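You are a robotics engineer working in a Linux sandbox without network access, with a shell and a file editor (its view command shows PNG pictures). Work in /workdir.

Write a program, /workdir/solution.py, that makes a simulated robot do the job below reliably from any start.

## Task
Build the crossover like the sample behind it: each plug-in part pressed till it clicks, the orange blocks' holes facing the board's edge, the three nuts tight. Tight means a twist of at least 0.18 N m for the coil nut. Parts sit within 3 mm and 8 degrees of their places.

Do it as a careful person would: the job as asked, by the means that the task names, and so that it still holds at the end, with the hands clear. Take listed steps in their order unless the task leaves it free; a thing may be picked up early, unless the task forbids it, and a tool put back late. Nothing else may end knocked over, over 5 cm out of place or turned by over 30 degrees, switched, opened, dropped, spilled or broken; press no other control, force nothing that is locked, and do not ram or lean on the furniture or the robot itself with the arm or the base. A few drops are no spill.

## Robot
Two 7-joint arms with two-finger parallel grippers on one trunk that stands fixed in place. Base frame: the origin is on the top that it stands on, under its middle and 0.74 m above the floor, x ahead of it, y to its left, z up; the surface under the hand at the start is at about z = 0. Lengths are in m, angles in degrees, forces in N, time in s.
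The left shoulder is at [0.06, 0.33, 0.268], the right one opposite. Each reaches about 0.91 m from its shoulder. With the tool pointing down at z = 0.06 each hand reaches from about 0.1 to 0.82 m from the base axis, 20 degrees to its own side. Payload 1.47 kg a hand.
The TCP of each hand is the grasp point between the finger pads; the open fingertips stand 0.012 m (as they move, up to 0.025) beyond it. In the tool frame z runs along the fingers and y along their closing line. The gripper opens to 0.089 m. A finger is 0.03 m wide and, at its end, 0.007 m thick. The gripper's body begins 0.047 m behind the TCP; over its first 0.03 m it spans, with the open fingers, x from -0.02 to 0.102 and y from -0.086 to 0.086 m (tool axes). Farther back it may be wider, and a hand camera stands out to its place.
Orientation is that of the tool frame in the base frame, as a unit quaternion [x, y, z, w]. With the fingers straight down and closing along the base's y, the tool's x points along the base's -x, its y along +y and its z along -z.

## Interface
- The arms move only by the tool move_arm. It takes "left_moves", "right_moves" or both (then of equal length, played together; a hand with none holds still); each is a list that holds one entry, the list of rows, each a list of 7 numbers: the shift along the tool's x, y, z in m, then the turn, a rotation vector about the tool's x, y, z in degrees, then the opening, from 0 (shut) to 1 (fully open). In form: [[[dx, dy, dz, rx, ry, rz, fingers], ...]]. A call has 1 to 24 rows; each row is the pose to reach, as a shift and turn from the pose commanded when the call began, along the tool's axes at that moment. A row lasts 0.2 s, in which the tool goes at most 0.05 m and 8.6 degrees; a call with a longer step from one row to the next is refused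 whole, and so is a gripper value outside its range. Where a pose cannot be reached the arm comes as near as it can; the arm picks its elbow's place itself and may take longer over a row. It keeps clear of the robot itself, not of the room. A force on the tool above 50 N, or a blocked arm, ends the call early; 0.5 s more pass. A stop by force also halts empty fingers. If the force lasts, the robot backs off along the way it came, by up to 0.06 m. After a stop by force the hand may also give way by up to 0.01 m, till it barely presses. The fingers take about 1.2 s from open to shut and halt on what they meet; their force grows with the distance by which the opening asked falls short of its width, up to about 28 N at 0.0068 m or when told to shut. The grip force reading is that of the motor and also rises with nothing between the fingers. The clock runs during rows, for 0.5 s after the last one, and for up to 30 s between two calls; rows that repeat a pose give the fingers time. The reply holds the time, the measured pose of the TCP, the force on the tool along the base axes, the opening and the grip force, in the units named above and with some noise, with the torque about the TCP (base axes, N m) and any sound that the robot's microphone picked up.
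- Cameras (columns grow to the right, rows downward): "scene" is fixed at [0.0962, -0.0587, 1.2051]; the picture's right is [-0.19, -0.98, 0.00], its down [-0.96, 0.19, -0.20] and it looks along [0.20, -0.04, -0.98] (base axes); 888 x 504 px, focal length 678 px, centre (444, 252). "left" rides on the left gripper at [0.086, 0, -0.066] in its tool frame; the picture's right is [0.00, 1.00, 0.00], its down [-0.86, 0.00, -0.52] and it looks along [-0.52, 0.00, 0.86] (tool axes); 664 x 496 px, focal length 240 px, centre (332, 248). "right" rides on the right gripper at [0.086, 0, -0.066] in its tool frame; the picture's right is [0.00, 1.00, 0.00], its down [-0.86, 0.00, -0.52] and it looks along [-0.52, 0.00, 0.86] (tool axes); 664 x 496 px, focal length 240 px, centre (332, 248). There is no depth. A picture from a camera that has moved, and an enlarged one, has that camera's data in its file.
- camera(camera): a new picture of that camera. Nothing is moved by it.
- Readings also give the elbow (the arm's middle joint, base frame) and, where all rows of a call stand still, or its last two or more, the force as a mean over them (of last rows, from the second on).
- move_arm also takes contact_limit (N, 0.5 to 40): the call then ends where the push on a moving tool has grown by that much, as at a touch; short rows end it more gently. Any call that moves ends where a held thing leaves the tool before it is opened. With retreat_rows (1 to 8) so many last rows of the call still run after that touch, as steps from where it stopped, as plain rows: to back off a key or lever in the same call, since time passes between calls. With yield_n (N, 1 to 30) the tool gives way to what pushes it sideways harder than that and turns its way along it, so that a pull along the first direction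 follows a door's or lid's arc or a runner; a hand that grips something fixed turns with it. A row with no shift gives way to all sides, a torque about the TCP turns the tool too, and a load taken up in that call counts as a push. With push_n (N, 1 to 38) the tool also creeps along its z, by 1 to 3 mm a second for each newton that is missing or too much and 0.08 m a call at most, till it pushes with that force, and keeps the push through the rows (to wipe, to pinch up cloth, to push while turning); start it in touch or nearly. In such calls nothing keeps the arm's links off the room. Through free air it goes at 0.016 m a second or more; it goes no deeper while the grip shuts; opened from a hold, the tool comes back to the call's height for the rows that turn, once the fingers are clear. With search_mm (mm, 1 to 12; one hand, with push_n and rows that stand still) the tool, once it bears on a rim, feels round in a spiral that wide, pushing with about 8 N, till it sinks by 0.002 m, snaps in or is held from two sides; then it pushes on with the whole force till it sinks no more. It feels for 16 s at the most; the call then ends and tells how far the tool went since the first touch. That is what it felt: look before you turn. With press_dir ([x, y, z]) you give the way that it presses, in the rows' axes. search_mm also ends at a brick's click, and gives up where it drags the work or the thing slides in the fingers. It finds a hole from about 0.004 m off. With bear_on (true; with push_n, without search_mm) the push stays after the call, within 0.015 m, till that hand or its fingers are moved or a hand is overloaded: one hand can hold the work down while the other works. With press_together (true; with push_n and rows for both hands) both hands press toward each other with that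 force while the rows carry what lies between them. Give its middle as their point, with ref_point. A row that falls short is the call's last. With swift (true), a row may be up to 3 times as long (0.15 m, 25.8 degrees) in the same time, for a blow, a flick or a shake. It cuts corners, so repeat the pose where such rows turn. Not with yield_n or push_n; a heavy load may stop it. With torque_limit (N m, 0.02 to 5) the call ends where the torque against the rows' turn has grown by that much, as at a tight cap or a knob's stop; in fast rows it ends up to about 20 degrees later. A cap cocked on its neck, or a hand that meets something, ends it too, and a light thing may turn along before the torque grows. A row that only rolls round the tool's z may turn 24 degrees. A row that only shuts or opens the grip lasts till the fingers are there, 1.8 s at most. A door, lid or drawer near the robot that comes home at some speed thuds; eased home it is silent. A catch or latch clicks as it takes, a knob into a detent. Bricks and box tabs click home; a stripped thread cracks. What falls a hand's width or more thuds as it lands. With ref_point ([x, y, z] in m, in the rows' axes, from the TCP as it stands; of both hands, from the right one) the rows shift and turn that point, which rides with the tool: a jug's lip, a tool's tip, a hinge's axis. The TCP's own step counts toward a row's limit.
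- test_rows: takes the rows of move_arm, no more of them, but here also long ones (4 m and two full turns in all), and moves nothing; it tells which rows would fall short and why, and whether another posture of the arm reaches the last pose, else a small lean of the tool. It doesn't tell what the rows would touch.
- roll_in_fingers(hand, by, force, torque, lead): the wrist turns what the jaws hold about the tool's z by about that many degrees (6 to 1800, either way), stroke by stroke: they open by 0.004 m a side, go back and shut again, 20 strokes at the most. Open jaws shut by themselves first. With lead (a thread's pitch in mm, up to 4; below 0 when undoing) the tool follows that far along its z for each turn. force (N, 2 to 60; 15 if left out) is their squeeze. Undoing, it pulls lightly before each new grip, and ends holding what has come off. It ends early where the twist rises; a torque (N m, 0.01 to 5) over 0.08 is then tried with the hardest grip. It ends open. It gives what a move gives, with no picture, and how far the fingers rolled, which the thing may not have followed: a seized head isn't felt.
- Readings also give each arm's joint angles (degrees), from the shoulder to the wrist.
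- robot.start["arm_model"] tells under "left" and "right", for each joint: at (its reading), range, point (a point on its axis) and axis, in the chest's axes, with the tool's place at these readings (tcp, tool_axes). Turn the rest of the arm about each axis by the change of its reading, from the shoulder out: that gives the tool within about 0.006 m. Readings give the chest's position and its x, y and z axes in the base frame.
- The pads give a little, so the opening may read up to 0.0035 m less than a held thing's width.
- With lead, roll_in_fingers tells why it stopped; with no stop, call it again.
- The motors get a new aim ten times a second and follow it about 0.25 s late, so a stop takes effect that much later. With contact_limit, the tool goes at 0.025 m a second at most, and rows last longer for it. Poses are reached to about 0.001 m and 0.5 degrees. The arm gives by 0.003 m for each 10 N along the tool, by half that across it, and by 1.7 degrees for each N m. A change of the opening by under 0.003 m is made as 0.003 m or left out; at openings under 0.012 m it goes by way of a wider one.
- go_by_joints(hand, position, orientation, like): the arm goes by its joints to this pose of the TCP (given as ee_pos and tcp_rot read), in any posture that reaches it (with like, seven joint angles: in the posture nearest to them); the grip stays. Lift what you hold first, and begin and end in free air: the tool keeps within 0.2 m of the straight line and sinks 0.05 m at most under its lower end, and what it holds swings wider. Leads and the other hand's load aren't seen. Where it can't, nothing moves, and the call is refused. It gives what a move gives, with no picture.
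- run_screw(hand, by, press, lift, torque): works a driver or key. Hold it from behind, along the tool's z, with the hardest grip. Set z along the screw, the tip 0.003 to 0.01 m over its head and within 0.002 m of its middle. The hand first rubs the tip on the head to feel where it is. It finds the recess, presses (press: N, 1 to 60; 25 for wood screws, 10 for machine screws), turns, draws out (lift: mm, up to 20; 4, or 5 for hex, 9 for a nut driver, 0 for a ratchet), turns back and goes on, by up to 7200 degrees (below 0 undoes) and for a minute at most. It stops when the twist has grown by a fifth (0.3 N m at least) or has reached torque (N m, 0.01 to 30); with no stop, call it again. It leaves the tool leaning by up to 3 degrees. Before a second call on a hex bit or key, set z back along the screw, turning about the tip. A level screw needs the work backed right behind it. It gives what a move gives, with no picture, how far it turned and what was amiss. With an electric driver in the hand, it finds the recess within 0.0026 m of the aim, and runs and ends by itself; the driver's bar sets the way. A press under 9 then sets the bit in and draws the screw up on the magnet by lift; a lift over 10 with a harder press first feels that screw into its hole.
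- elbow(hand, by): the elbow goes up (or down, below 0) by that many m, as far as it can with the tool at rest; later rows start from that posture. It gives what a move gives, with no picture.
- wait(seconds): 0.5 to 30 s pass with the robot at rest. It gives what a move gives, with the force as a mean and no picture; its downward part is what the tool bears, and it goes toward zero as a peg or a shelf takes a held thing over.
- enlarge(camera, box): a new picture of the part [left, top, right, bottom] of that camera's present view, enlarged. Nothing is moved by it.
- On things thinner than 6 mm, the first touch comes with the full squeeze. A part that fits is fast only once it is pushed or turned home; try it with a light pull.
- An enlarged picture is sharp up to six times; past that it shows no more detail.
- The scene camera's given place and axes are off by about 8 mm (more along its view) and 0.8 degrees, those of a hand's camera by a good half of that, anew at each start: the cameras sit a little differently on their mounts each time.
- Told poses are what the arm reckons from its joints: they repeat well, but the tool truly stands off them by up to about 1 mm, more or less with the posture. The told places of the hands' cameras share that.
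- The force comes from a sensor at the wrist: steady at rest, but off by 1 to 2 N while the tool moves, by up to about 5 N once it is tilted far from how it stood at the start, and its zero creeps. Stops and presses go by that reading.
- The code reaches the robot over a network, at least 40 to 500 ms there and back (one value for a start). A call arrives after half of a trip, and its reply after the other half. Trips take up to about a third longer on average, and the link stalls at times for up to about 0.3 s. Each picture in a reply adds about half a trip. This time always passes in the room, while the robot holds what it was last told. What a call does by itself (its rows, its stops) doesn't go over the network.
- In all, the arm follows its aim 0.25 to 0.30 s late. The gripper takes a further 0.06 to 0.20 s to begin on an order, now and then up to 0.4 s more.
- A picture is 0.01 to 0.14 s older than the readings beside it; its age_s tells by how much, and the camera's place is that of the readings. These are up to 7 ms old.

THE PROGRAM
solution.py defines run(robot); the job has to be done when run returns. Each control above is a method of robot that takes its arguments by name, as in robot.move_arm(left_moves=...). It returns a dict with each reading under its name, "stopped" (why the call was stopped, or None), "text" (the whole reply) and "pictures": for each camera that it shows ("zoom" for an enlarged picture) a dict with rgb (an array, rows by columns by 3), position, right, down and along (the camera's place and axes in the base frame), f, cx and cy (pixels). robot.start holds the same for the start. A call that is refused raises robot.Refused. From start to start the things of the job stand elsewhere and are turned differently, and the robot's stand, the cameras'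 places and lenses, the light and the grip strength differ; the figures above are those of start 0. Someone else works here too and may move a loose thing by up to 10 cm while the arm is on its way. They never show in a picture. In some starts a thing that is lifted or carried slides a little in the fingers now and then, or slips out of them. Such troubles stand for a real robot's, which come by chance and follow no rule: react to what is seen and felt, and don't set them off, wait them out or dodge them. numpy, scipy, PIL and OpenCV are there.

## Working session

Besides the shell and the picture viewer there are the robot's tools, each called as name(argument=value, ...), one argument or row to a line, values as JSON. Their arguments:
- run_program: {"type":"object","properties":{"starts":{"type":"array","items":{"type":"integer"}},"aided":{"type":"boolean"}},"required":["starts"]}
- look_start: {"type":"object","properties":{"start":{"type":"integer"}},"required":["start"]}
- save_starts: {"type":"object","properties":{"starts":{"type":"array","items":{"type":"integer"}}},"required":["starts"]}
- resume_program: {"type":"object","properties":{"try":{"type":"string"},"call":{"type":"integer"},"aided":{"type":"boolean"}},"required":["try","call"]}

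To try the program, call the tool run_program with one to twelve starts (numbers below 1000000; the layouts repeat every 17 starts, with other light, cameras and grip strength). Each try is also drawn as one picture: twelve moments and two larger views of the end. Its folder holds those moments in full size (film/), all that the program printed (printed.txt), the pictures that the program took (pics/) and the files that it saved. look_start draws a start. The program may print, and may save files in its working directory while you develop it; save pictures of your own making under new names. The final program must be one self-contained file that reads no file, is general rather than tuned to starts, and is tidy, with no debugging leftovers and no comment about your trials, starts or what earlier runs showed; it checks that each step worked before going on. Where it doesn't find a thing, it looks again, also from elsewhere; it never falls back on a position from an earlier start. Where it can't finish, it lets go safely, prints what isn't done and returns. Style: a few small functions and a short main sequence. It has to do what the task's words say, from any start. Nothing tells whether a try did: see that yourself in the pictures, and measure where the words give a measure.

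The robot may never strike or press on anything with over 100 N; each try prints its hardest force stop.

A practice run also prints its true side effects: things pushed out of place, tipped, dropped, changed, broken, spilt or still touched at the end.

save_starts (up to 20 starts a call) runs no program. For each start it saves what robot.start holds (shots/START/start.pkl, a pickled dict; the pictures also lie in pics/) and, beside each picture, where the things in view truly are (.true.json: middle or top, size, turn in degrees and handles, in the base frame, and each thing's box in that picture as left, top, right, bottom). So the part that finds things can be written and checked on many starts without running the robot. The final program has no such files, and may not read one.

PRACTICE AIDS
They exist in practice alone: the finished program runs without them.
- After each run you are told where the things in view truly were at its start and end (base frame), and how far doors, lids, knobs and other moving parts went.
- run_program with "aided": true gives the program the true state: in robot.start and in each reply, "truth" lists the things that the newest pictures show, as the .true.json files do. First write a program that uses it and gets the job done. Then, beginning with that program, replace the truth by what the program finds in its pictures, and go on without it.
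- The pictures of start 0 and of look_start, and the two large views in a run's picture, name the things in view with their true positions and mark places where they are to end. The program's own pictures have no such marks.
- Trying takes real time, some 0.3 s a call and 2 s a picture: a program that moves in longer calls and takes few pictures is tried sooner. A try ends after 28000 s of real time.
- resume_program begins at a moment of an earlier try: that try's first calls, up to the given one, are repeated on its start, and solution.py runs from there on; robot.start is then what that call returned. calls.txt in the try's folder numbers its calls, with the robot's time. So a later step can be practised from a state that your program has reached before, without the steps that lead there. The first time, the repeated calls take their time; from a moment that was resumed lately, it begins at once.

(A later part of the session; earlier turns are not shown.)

View /workdir/view/a.png

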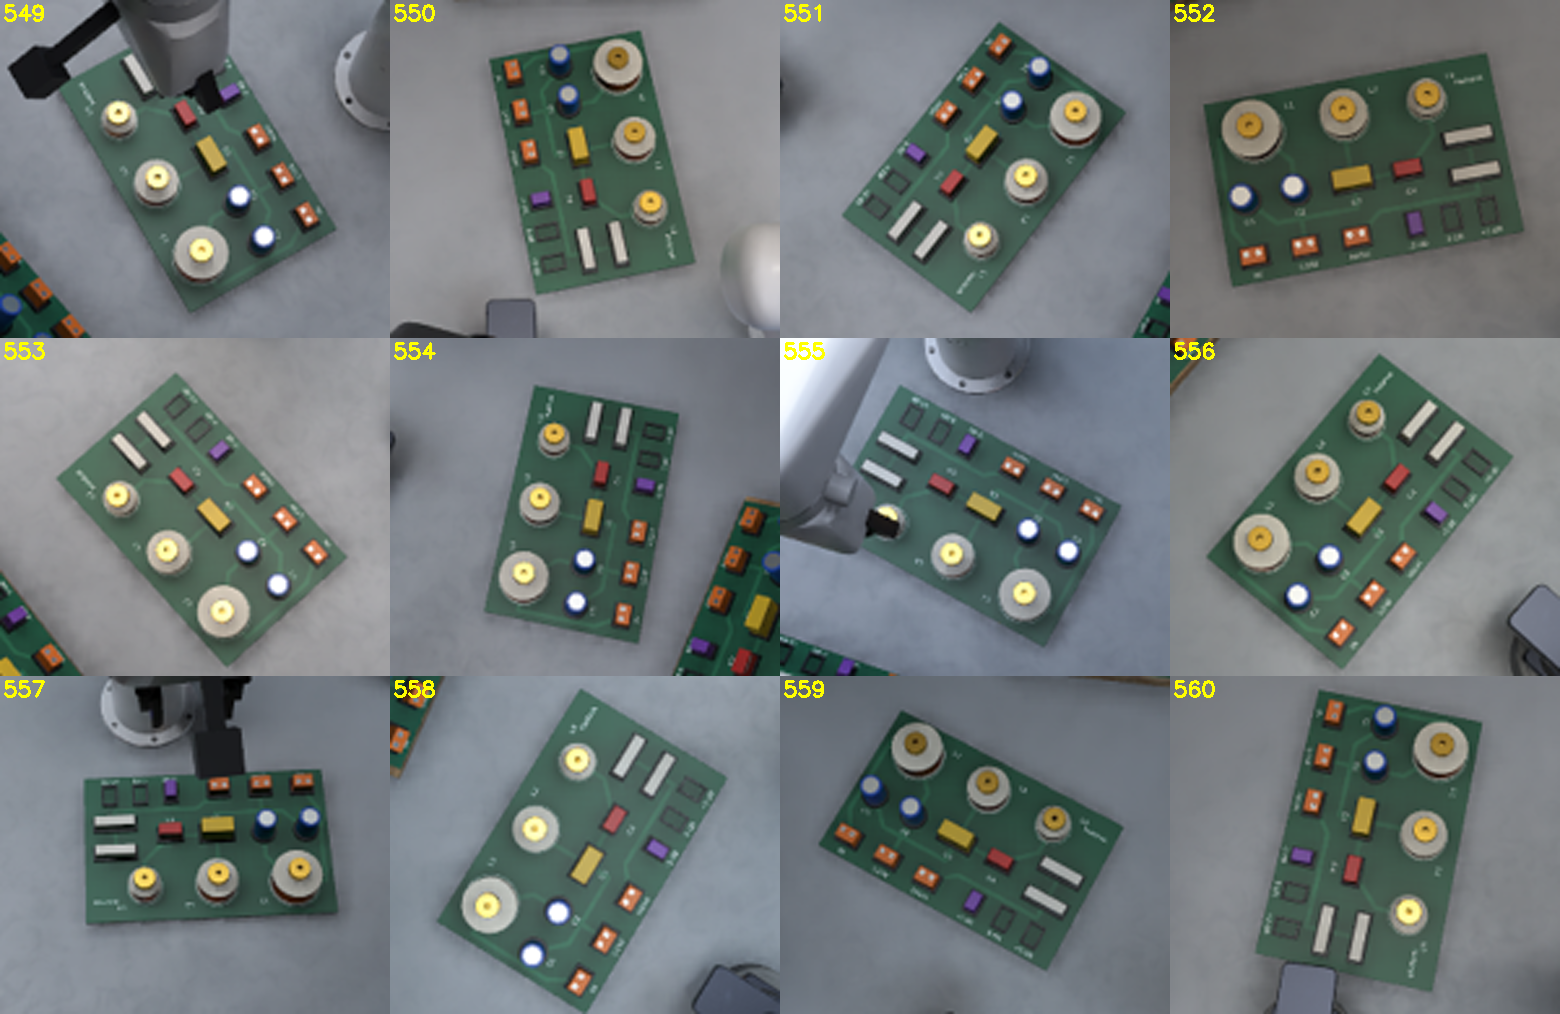

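```bash
cd /workdir; cmp solution.py bak/final062.py; cat src/d_vision.py
```

```text
# ---------------------------------------------------------------- vision

CAMERA_MOUNT = shift(86, 0, -66) @ turn("y", -31.2) @ turn("z", 90)
HUES = {"red": (-2, 10), "orange": (20, 12), "yellow": (47, 14), "green": (150, 35), "blue": (226, 16),
        "purple": (268, 24), "white": (45, 0), "coil": (45, 0)}
PLAN_CORNER, PLAN_STEP, PLAN_SHAPE = np.array([-200, -1000]), 1.5, (1340, 740)
COMPASS_TURNS = turn("z", np.arange(0, 360, 15))
COMPASS = COMPASS_TURNS[:, :2, 0]
RESTS = [np.eye(4), turn("x", 90), turn("y", 90)]
ON_TABLE, ANY_WAY = np.eye(6)[[0, 1, 5]], np.eye(6)


def disc(diameter):
    return cv2.getStructuringElement(cv2.MORPH_ELLIPSE, (int(diameter) | 1,) * 2)


def opened(mask, diameter):
    return cv2.morphologyEx(mask.astype(np.uint8), cv2.MORPH_OPEN, disc(diameter))


def large_patches(mask, side):
    _, labels, stats, _ = cv2.connectedComponentsWithStats(mask)
    return (stats[:, cv2.CC_STAT_AREA] > side ** 2)[labels] & (labels > 0)


def sample_at(image, pixels):
    pixels = np.float32(pixels)
    return cv2.remap(np.float32(image), pixels[..., 0], pixels[..., 1], cv2.INTER_LINEAR, borderValue=(np.nan,) * 3)


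def chroma(rgb):
    """Hue and saturation as one complex number."""
    return (rgb @ np.exp(2j * np.pi / 3 * np.arange(3)).astype(np.complex64)) / (rgb.max(-1) + 0.08)


class View:
    """A picture from a hand's camera, with the table's grey as its white."""

    def __init__(self, arm, picture):
        self.arm, self.raw, self.focal = arm, picture["rgb"], picture["f"]
        self.centre = np.array([picture["cx"], picture["cy"]]) - 0.5
        axes = np.transpose([picture["right"], picture["down"], picture["along"]])
        self.told = pose_of(1000 * np.array(picture["position"]), Rotation.from_matrix(axes))
        self.balls = np.vstack([part for each in arm.cell.arms for part in each.balls(each.joints, each.opening)]
                               + [FIXED_BALLS])

    @property
    def pose(self):
        return self.told @ self.arm.mount

    @property
    def eye(self):
        return self.pose[:3, 3]

    @property
    def rgb(self):
        return cv2.GaussianBlur(np.float32(self.raw / self.arm.white), (0, 0), 0.7)

    def pixels(self, points):
        seen = carry(inv(self.pose), points)
        return seen[..., :2] / np.maximum(seen[..., 2:], 1) * self.focal + self.centre

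    def dropped(self, points, z=0.0):
        """Where the lines of sight through these points meet a level."""
        return self.eye[:2] + (points - self.eye)[..., :2] * (self.eye[2] - z) / (self.eye[2] - points[..., 2:])

    def unhidden(self):
        """The pixels that the robot itself does not cover."""
        mask = np.ones(self.raw.shape[:2], np.uint8)
        mask[int(self.centre[1] + 0.62 * self.focal):] = 0  # the gripper's body
        for ball in self.balls:
            ray = ball[:3] - self.eye
            if ray @ self.pose[:3, 2] > 1.3 * ball[3] + 20 and (ball[3] < 15 or norm(ray) > 130):
                across = np.linalg.svd(ray[None])[2][1:]
                ring = self.pixels(ball[:3] + (1.1 * ball[3] + 1) * COMPASS @ across)
                cv2.fillConvexPoly(mask, np.int32(ring), 0)
        return mask

    def likeness(self, colour):
        """From 0 on the table and the board to 1 on things of this colour."""
        if colour == "green":
            green = self.rgb @ np.float32([-1, 1, 0])
            return green / np.maximum(cv2.blur(cv2.dilate(green, disc(25)), (25, 25)), 0.35 * np.percentile(green, 97))
        tint = (chroma(self.rgb) * np.exp(-1j * np.radians(HUES[colour][0]))).real
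        if HUES[colour][1]:
            return np.clip(tint / 0.35, 0, 1)
        return np.clip(cv2.GaussianBlur(tint, (0, 0), 1.2) / 0.11, -1, 1.3)


class Plan:
    """A view laid flat on the table's plane."""

    def __init__(self, view):
        self.view = view
        grid = shift(*PLAN_CORNER) @ np.diag([PLAN_STEP, PLAN_STEP, 1, 1])
        lens = np.array([[view.focal, 0, view.centre[0]], [0, view.focal, view.centre[1]], [0, 0, 1]])
        warp = lens @ (inv(view.pose) @ grid)[:3, [0, 1, 3]]
        flags = cv2.INTER_LINEAR | cv2.WARP_INVERSE_MAP
        self.rgb, unhidden = [cv2.warpPerspective(image, warp, PLAN_SHAPE[::-1], flags=flags)
                              for image in (view.rgb, np.float32(view.unhidden()))]
        y, x = np.ogrid[:PLAN_SHAPE[0], :PLAN_SHAPE[1]]
        spot = self.cells(view.eye[:2])
        near = np.hypot(x - spot[0], y - spot[1]) * PLAN_STEP < 1.9 * view.eye[2]
        self.seen = (unhidden > 0.99) & near & (warp[2, 0] * x + warp[2, 1] * y + warp[2, 2] > 0)
        self.chroma = chroma(self.rgb)
        self.grey = self.seen & (abs(self.chroma) < 0.16)
        warmth = (self.chroma * np.exp(-1j * np.radians(HUES["white"][0]))).real
        usual = cv2.medianBlur(np.uint8(128 + 500 * np.where(self.grey, warmth, 0)), 75) / 500 - 0.256
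        self.pale = self.seen & (cv2.blur(warmth, (3, 3)) - usual > 0.045) & (abs(self.chroma) < 0.3)
        self.table = self.grey & ~self.pale & (self.rgb[..., 1] > 0.55)

    @staticmethod
    def cells(points):
        return (points - PLAN_CORNER) / PLAN_STEP

    def hide(self, corners):
        """Leaves out what a thing with these corners covers."""
        outline = cv2.convexHull(np.int32(np.rint(self.cells(self.view.dropped(corners)))))
        self.seen &= cv2.fillConvexPoly(np.zeros(PLAN_SHAPE, np.uint8), outline, 1) == 0
        self.pale &= self.seen

    def mask(self, colour):
        if colour == "white":
            return self.pale
        if colour == "coil":
            return self.pale | self.mask("orange") | self.mask("yellow")
        hue, spread = HUES[colour]
        off = np.angle(self.chroma * np.exp(-1j * np.radians(hue)), deg=True)
        return self.seen & (abs(off) < spread) & (abs(self.chroma) > (0.15 if colour == "green" else 0.27))

    def blobs(self, colour, smallest, largest, thinnest=4.5):
        """The convex outlines of this colour's patches between two widths."""
        mask = opened(self.mask(colour), thinnest / PLAN_STEP)
        contours, _ = cv2.findContours(mask, cv2.RETR_LIST, cv2.CHAIN_APPROX_SIMPLE)
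        hulls = [cv2.convexHull(contour)[:, 0] * PLAN_STEP + PLAN_CORNER for contour in contours
                 if cv2.contourArea(contour, oriented=True) < -0.3 * (smallest / PLAN_STEP) ** 2]
        return [hull for hull in hulls if smallest < np.ptp(hull, axis=0).max() < largest]

    def share(self, mask, points):
        return np.nan_to_num(sample_at(mask[..., None].view(np.uint8), self.cells(points)[None])).mean()

    def parts(self, sought):
        """The loose parts that show whole, with the table around them; a poor match will do for the sought kind."""
        found = []
        for colour in {kind.colour for kind in KINDS}:
            for hull in self.blobs(colour, 12, 130):
                middle, reach = hull.mean(0), (hull @ COMPASS.T).argmax(0)
                ring = hull[reach] + 6 * COMPASS
                if self.share(self.grey, ring) < 0.45 or self.share(self.seen, ring) < 0.8:
                    continue
                inner = (hull[reach] + middle) / 2
                if colour == "coil" and all(self.share(self.mask(face), inner) < 0.4 for face in ("white", "orange")):
                    continue
                misfit, kind, pose = min(((misfit, kind, pose) for kind in KINDS if kind.colour == colour
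                                          for misfit, pose in self.guesses(kind, hull)), key=lambda guess: guess[0])
                distance = norm(self.view.eye - pose[:3, 3])
                if misfit < (1 + distance / 300) * (1.8 if kind is sought else 1):
                    found.append((misfit + 0.6 * (colour == "white"), Part(kind, pose, distance)))
        parts = []
        for _, part in sorted(found, key=lambda entry: entry[0]):
            if all(apart(part.pose, other.pose) > 0.4 * (part.kind.size[1] + other.kind.size[1]) for other in parts):
                parts.append(part)
        return parts

    def guesses(self, kind, hull):
        """(misfit, pose) of the best match of a kind's outline with a patch, for each way that it may rest."""
        ray = np.r_[hull.mean(0), 0] - self.view.eye
        for rest in RESTS[:2 if kind.rims else 3]:
            pose = kind.resting(0, 0, rest)
            spot = self.view.eye + ray * (1 - pose[2, 3] / self.view.eye[2])
            poses = shift(*spot[:2]) @ turn("z", np.arange(0, 180, 6)) @ pose
            miss = (hull @ COMPASS.T).max(0) - (self.view.dropped(carry(poses, kind.corners)) @ COMPASS.T).max(1)
            offset = miss @ COMPASS * 2 / len(COMPASS)
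            miss -= offset @ COMPASS.T + np.clip(miss.mean(1, keepdims=True), -1.5, 0.5)
            misfit = np.sqrt((miss ** 2).mean(1))
            best = misfit.argmin()
            yield misfit[best], shift(*offset[best] * (1 - pose[2, 3] / self.view.eye[2])) @ poses[best]

    def link_slot(self):
        """The slot that the sample's link is in, judged from the row of blocks beside it, and that row's frame."""
        blocks, links = [[self.view.dropped(np.r_[cv2.minAreaRect(np.float32(hull))[0], 0], SAMPLE_ROW_HEIGHT)
                          for hull in self.blobs(colour, 12, 80)] for colour in ("orange", "purple")]
        for first, last, link in product(blocks, blocks, links):
            length = norm(last - first)
            if 88 < length < 122 and min(norm(block - (first + last) / 2) for block in blocks) < 7:
                row = shift(*first) @ turn("z", bearing(*(last - first)[::-1]))
                along, across, _ = carry(inv(row), [[*link, 0]])[0] * 104 / length
                for slot in LINK_SLOTS:
                    if abs(along - 122 - slot[0]) < 14 and abs(across) < 15:
                        return slot, row @ shift(122)
        return None


def balance_white(view):
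    """Takes the commonest colour in a picture of the bench's middle, the table's, as that camera's white."""
    view.arm.white = np.full(3, 128.0)
    left, top = Plan.cells(np.array([60, -400])).astype(int)
    right, bottom = Plan.cells(np.array([540, 400])).astype(int)
    plan, middle = Plan(view), np.s_[top:bottom:3, left:right:3]
    colours = plan.rgb[middle][plan.seen[middle]]
    tints = chroma(colours)
    tint = max(tints[::100], key=lambda tint: (abs(tints - tint) < 0.04).sum())
    view.arm.white *= np.median(colours[abs(tints - tint) < 0.08], 0)


def part_outline(kind):
    """A function that gives a part's silhouette, as short strokes, from where the eye is in the part's frame."""
    def strokes(eye):
        sight = kind.corners - eye
        across = np.linalg.svd(eye[None])[2][1:]
        across[1] *= np.sign(np.cross(*across) @ -eye)
        flat = np.float32(sight @ across.T / (sight @ -eye)[:, None] * (eye @ eye))
        order = cv2.convexHull(flat, returnPoints=False)[:, 0]
        order = np.r_[order, order[0]]
        run = np.r_[0, np.cumsum(norm(np.diff(flat[order], axis=0), axis=1))]
        stops = np.linspace(0, run[-1] - 0.1, 90)[:, None] + [0, 0.1]
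        return np.stack([np.interp(stops, run, axis) for axis in kind.corners[order].T], -1)
    return strokes


def board_outline(eye):
    """The board's edge, sockets and printed rings as strokes that all have green on the same side."""
    def loop(place, half, is_round, green_inside, low, high, raised_inside):
        if is_round:
            outward = COMPASS
            points = outward * half[0]
        else:
            steps = np.linspace(-0.7, 0.7, 6 if half[0] < 50 else 40)
            outward = np.repeat(COMPASS[::6], len(steps), 0)
            points = (outward + np.tile(steps, 4)[:, None] * outward[:, ::-1]) * half
        points, outward = points @ place[:2, :2].T + place[:2, 3], outward @ place[:2, :2].T
        wall_shows = (((eye[:2] - points) * outward).sum(1) > 0) == raised_inside
        start = np.c_[points, np.where(wall_shows, low, high)]
        along = np.c_[outward[:, ::-1] * [0.1, -0.1], 0 * wall_shows]
        return np.stack([start, start + along * (1 if green_inside else -1)], 1)

    loops = [loop(np.eye(4), np.divide(BOARD_SIZE, 2), False, True, -1.6, 0, True)]
    for kind, x, y, yaw in SOCKETS:
        place, half = shift(x, y) @ turn("z", yaw), kind.size[:2] / 2 + SOCKET_PLAY
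        loops += [loop(place, half, kind.rims, True, 0, RIM_HEIGHT, False),
                  loop(place, half + RIM_WALL, kind.rims, False, 0, RIM_HEIGHT, True)]
    for kind, x, y in STUDS:
        loops += [loop(shift(x, y), kind.size / 2 + out, True, out < 2, 0, 0, True) for out in (0.6, 2.8)]
    return np.vstack(loops)


def fit_edges(view, likeness, outline, pose, freedoms, reaches):
    """Moves a pose till its outline lies on the picture's edges; gives it and the share of the outline that does."""
    for reach in reaches:
        strokes = outline((inv(pose) @ view.pose)[:3, 3])
        start, end = view.pixels(carry(pose, strokes)).swapaxes(0, 1)
        normal = (end - start)[:, ::-1] * [1, -1] / (norm(end - start, axis=1, keepdims=True) + 1e-9)
        scale = view.focal / norm(pose[:3, 3] - view.eye)
        blur = max(1, 0.4 * scale)
        steps = np.arange(-1, 1.001, blur / 3 / (reach * scale + 2 * blur)) * (reach * scale + 2 * blur)
        profile = sample_at(likeness, start[:, None] + normal[:, None] * steps[:, None])
        shown = np.isfinite(profile).all(1)
        fall = np.nan_to_num(profile[:, :-6] - profile[:, 6:])
        peak = fall.argmax(1)
        near_peak = abs(np.arange(fall.shape[1]) - peak[:, None]) < 6
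        weight = np.maximum(fall - 0.6 * fall.max(1, keepdims=True), 0) * near_peak
        target = start + normal * (weight @ steps[3:-3] / (weight.sum(1) + 1e-9))[:, None]
        use = shown & (fall.max(1) > 0.2)
        if use.sum() < 20:
            return pose, 0.0

        def moved(amounts):
            centre = shift(*pose[:3, 3])
            return centre @ nudge(amounts @ freedoms) @ inv(centre) @ pose

        def misses(amounts):
            off = view.pixels(carry(moved(amounts), strokes[use, 0])) - target[use]
            return np.r_[(off * normal[use]).sum(1) / scale, 0.02 * amounts]

        fit = least_squares(misses, np.zeros(len(freedoms)), loss="cauchy", f_scale=max(reach / 4, 0.3), max_nfev=12)
        pose = moved(fit.x)
    return pose, np.exp(-(fit.fun[:use.sum()] / max(0.6, 1 / scale)) ** 2).sum() / shown.sum()


def marks_agree(view, kind, pose):
    """Above zero where the marks that should show on a part so placed do show, below zero where they don't."""
    rgb, likeness, score = view.rgb, view.likeness(kind.colour), 0.0
    spread = np.random.default_rng(0).uniform(-0.5, 0.5, (1, 400, 3))
    for middle, size, share in kind.marks:
        flat = np.equal(size, 0)
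        sight = (inv(pose) @ view.pose)[:3, 3] - middle
        if sight @ (flat * np.sign(middle)) > 0.22 * norm(sight):
            mark = view.pixels(carry(pose, middle + spread * size))
            face = view.pixels(carry(pose, np.where(flat, middle, 0.7 * spread * kind.size)))
            ink = sample_at(rgb, mark).max(-1) < 0.72 * np.percentile(sample_at(rgb, face).max(-1), 70)
            if kind.colour != "white":
                ink |= sample_at(likeness, mark) < 0.55
            score += np.clip(2.5 * ink.mean() / share - 1, -1, 1)
    return score


def fit_part(view, kind, pose, reaches=(5, 2.5, 1.2), freedoms=ON_TABLE):
    return fit_edges(view, view.likeness(kind.colour), part_outline(kind), pose, freedoms, reaches)


def likely_poses(plan, zoom, part):
    """(evidence, pose) for each way that a part may lie, from its outline and its marks."""
    kind, spot, poses = part.kind, plan.view.dropped(part.pose[:3, 3]), []
    patch = min(plan.blobs(kind.colour, 12, 130), key=lambda hull: norm(hull.mean(0) - spot), default=None)
    if patch is None or norm(patch.mean(0) - spot) > 25:
        return []
    for (_, guess), yaw, over in product(plan.guesses(kind, patch), (0, 90, 180, 270), (0, 180)):
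        turned = turn("z", yaw) @ shift(*-guess[:3, 3]) @ guess @ turn("y" if abs(guess[2, 0]) > 0.5 else "x", over)
        if not any(kind.same_way(turned, pose) for pose in poses):
            poses.append(kind.resting(*guess[:2, 3], turned))
    fits = [fit_part(zoom, kind, pose) for pose in poses]
    return [(10 * score + marks_agree(zoom, kind, pose), pose) for pose, score in fits if score > 0.55]


def find_board(plan):
    """The board's pose from a picture that shows most of it, or None."""
    view, fits = plan.view, []
    for hull in plan.blobs("green", 150, 420):
        middle, sides, angle = cv2.minAreaRect(np.float32(view.dropped(np.c_[hull, 0 * hull[:, 0]], BOARD_TOP)))
        if abs(np.sort(sides)[::-1] - BOARD_SIZE).max() < 25:
            for yaw in angle + 90 * (sides[1] > sides[0]) + np.array([0, 180]):
                guess = shift(*middle, BOARD_TOP) @ turn("z", yaw)
                fits.append(fit_edges(view, view.likeness("green"), board_outline, guess, ANY_WAY, (10, 5, 2.5, 1.5)))
    fits.sort(key=lambda fit: -fit[1])
    return fits[0][0] if fits and fits[0][1] > max(0.3, 1.4 * fits[1][1]) else None


def levelled(pose, z):
    return shift(*pose[:2, 3], z) @ turn("z", bearing(pose[1, 0], pose[0, 0]))


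def calibrate(arm, sightings):
    """Corrects the camera's mount so that its (view, board pose) sightings agree; gives that pose, or None."""
    points = np.array([(x, y, 0) for x in (-110, 0, 110) for y in (-70, 70)])
    seen = [view.pixels(carry(pose, points)) for view, pose in sightings]
    start = levelled(sightings[-1][1], BOARD_TOP)

    def misses(guess):
        arm.mount, board = nudge(guess[:6]), start @ nudge(guess[6:] @ ON_TABLE)
        off = [view.pixels(carry(board, points)) - pixels for (view, _), pixels in zip(sightings, seen)]
        return np.r_[np.ravel(off), guess[:6] * [0.3, 0.3, 0.3, 3, 3, 3]]

    best = least_squares(misses, np.zeros(9), loss="soft_l1").x
    if abs(misses(best)[:-6]).max() > 3:
        arm.mount = np.eye(4)
        return None
    return start @ nudge(best[6:] @ ON_TABLE)
```

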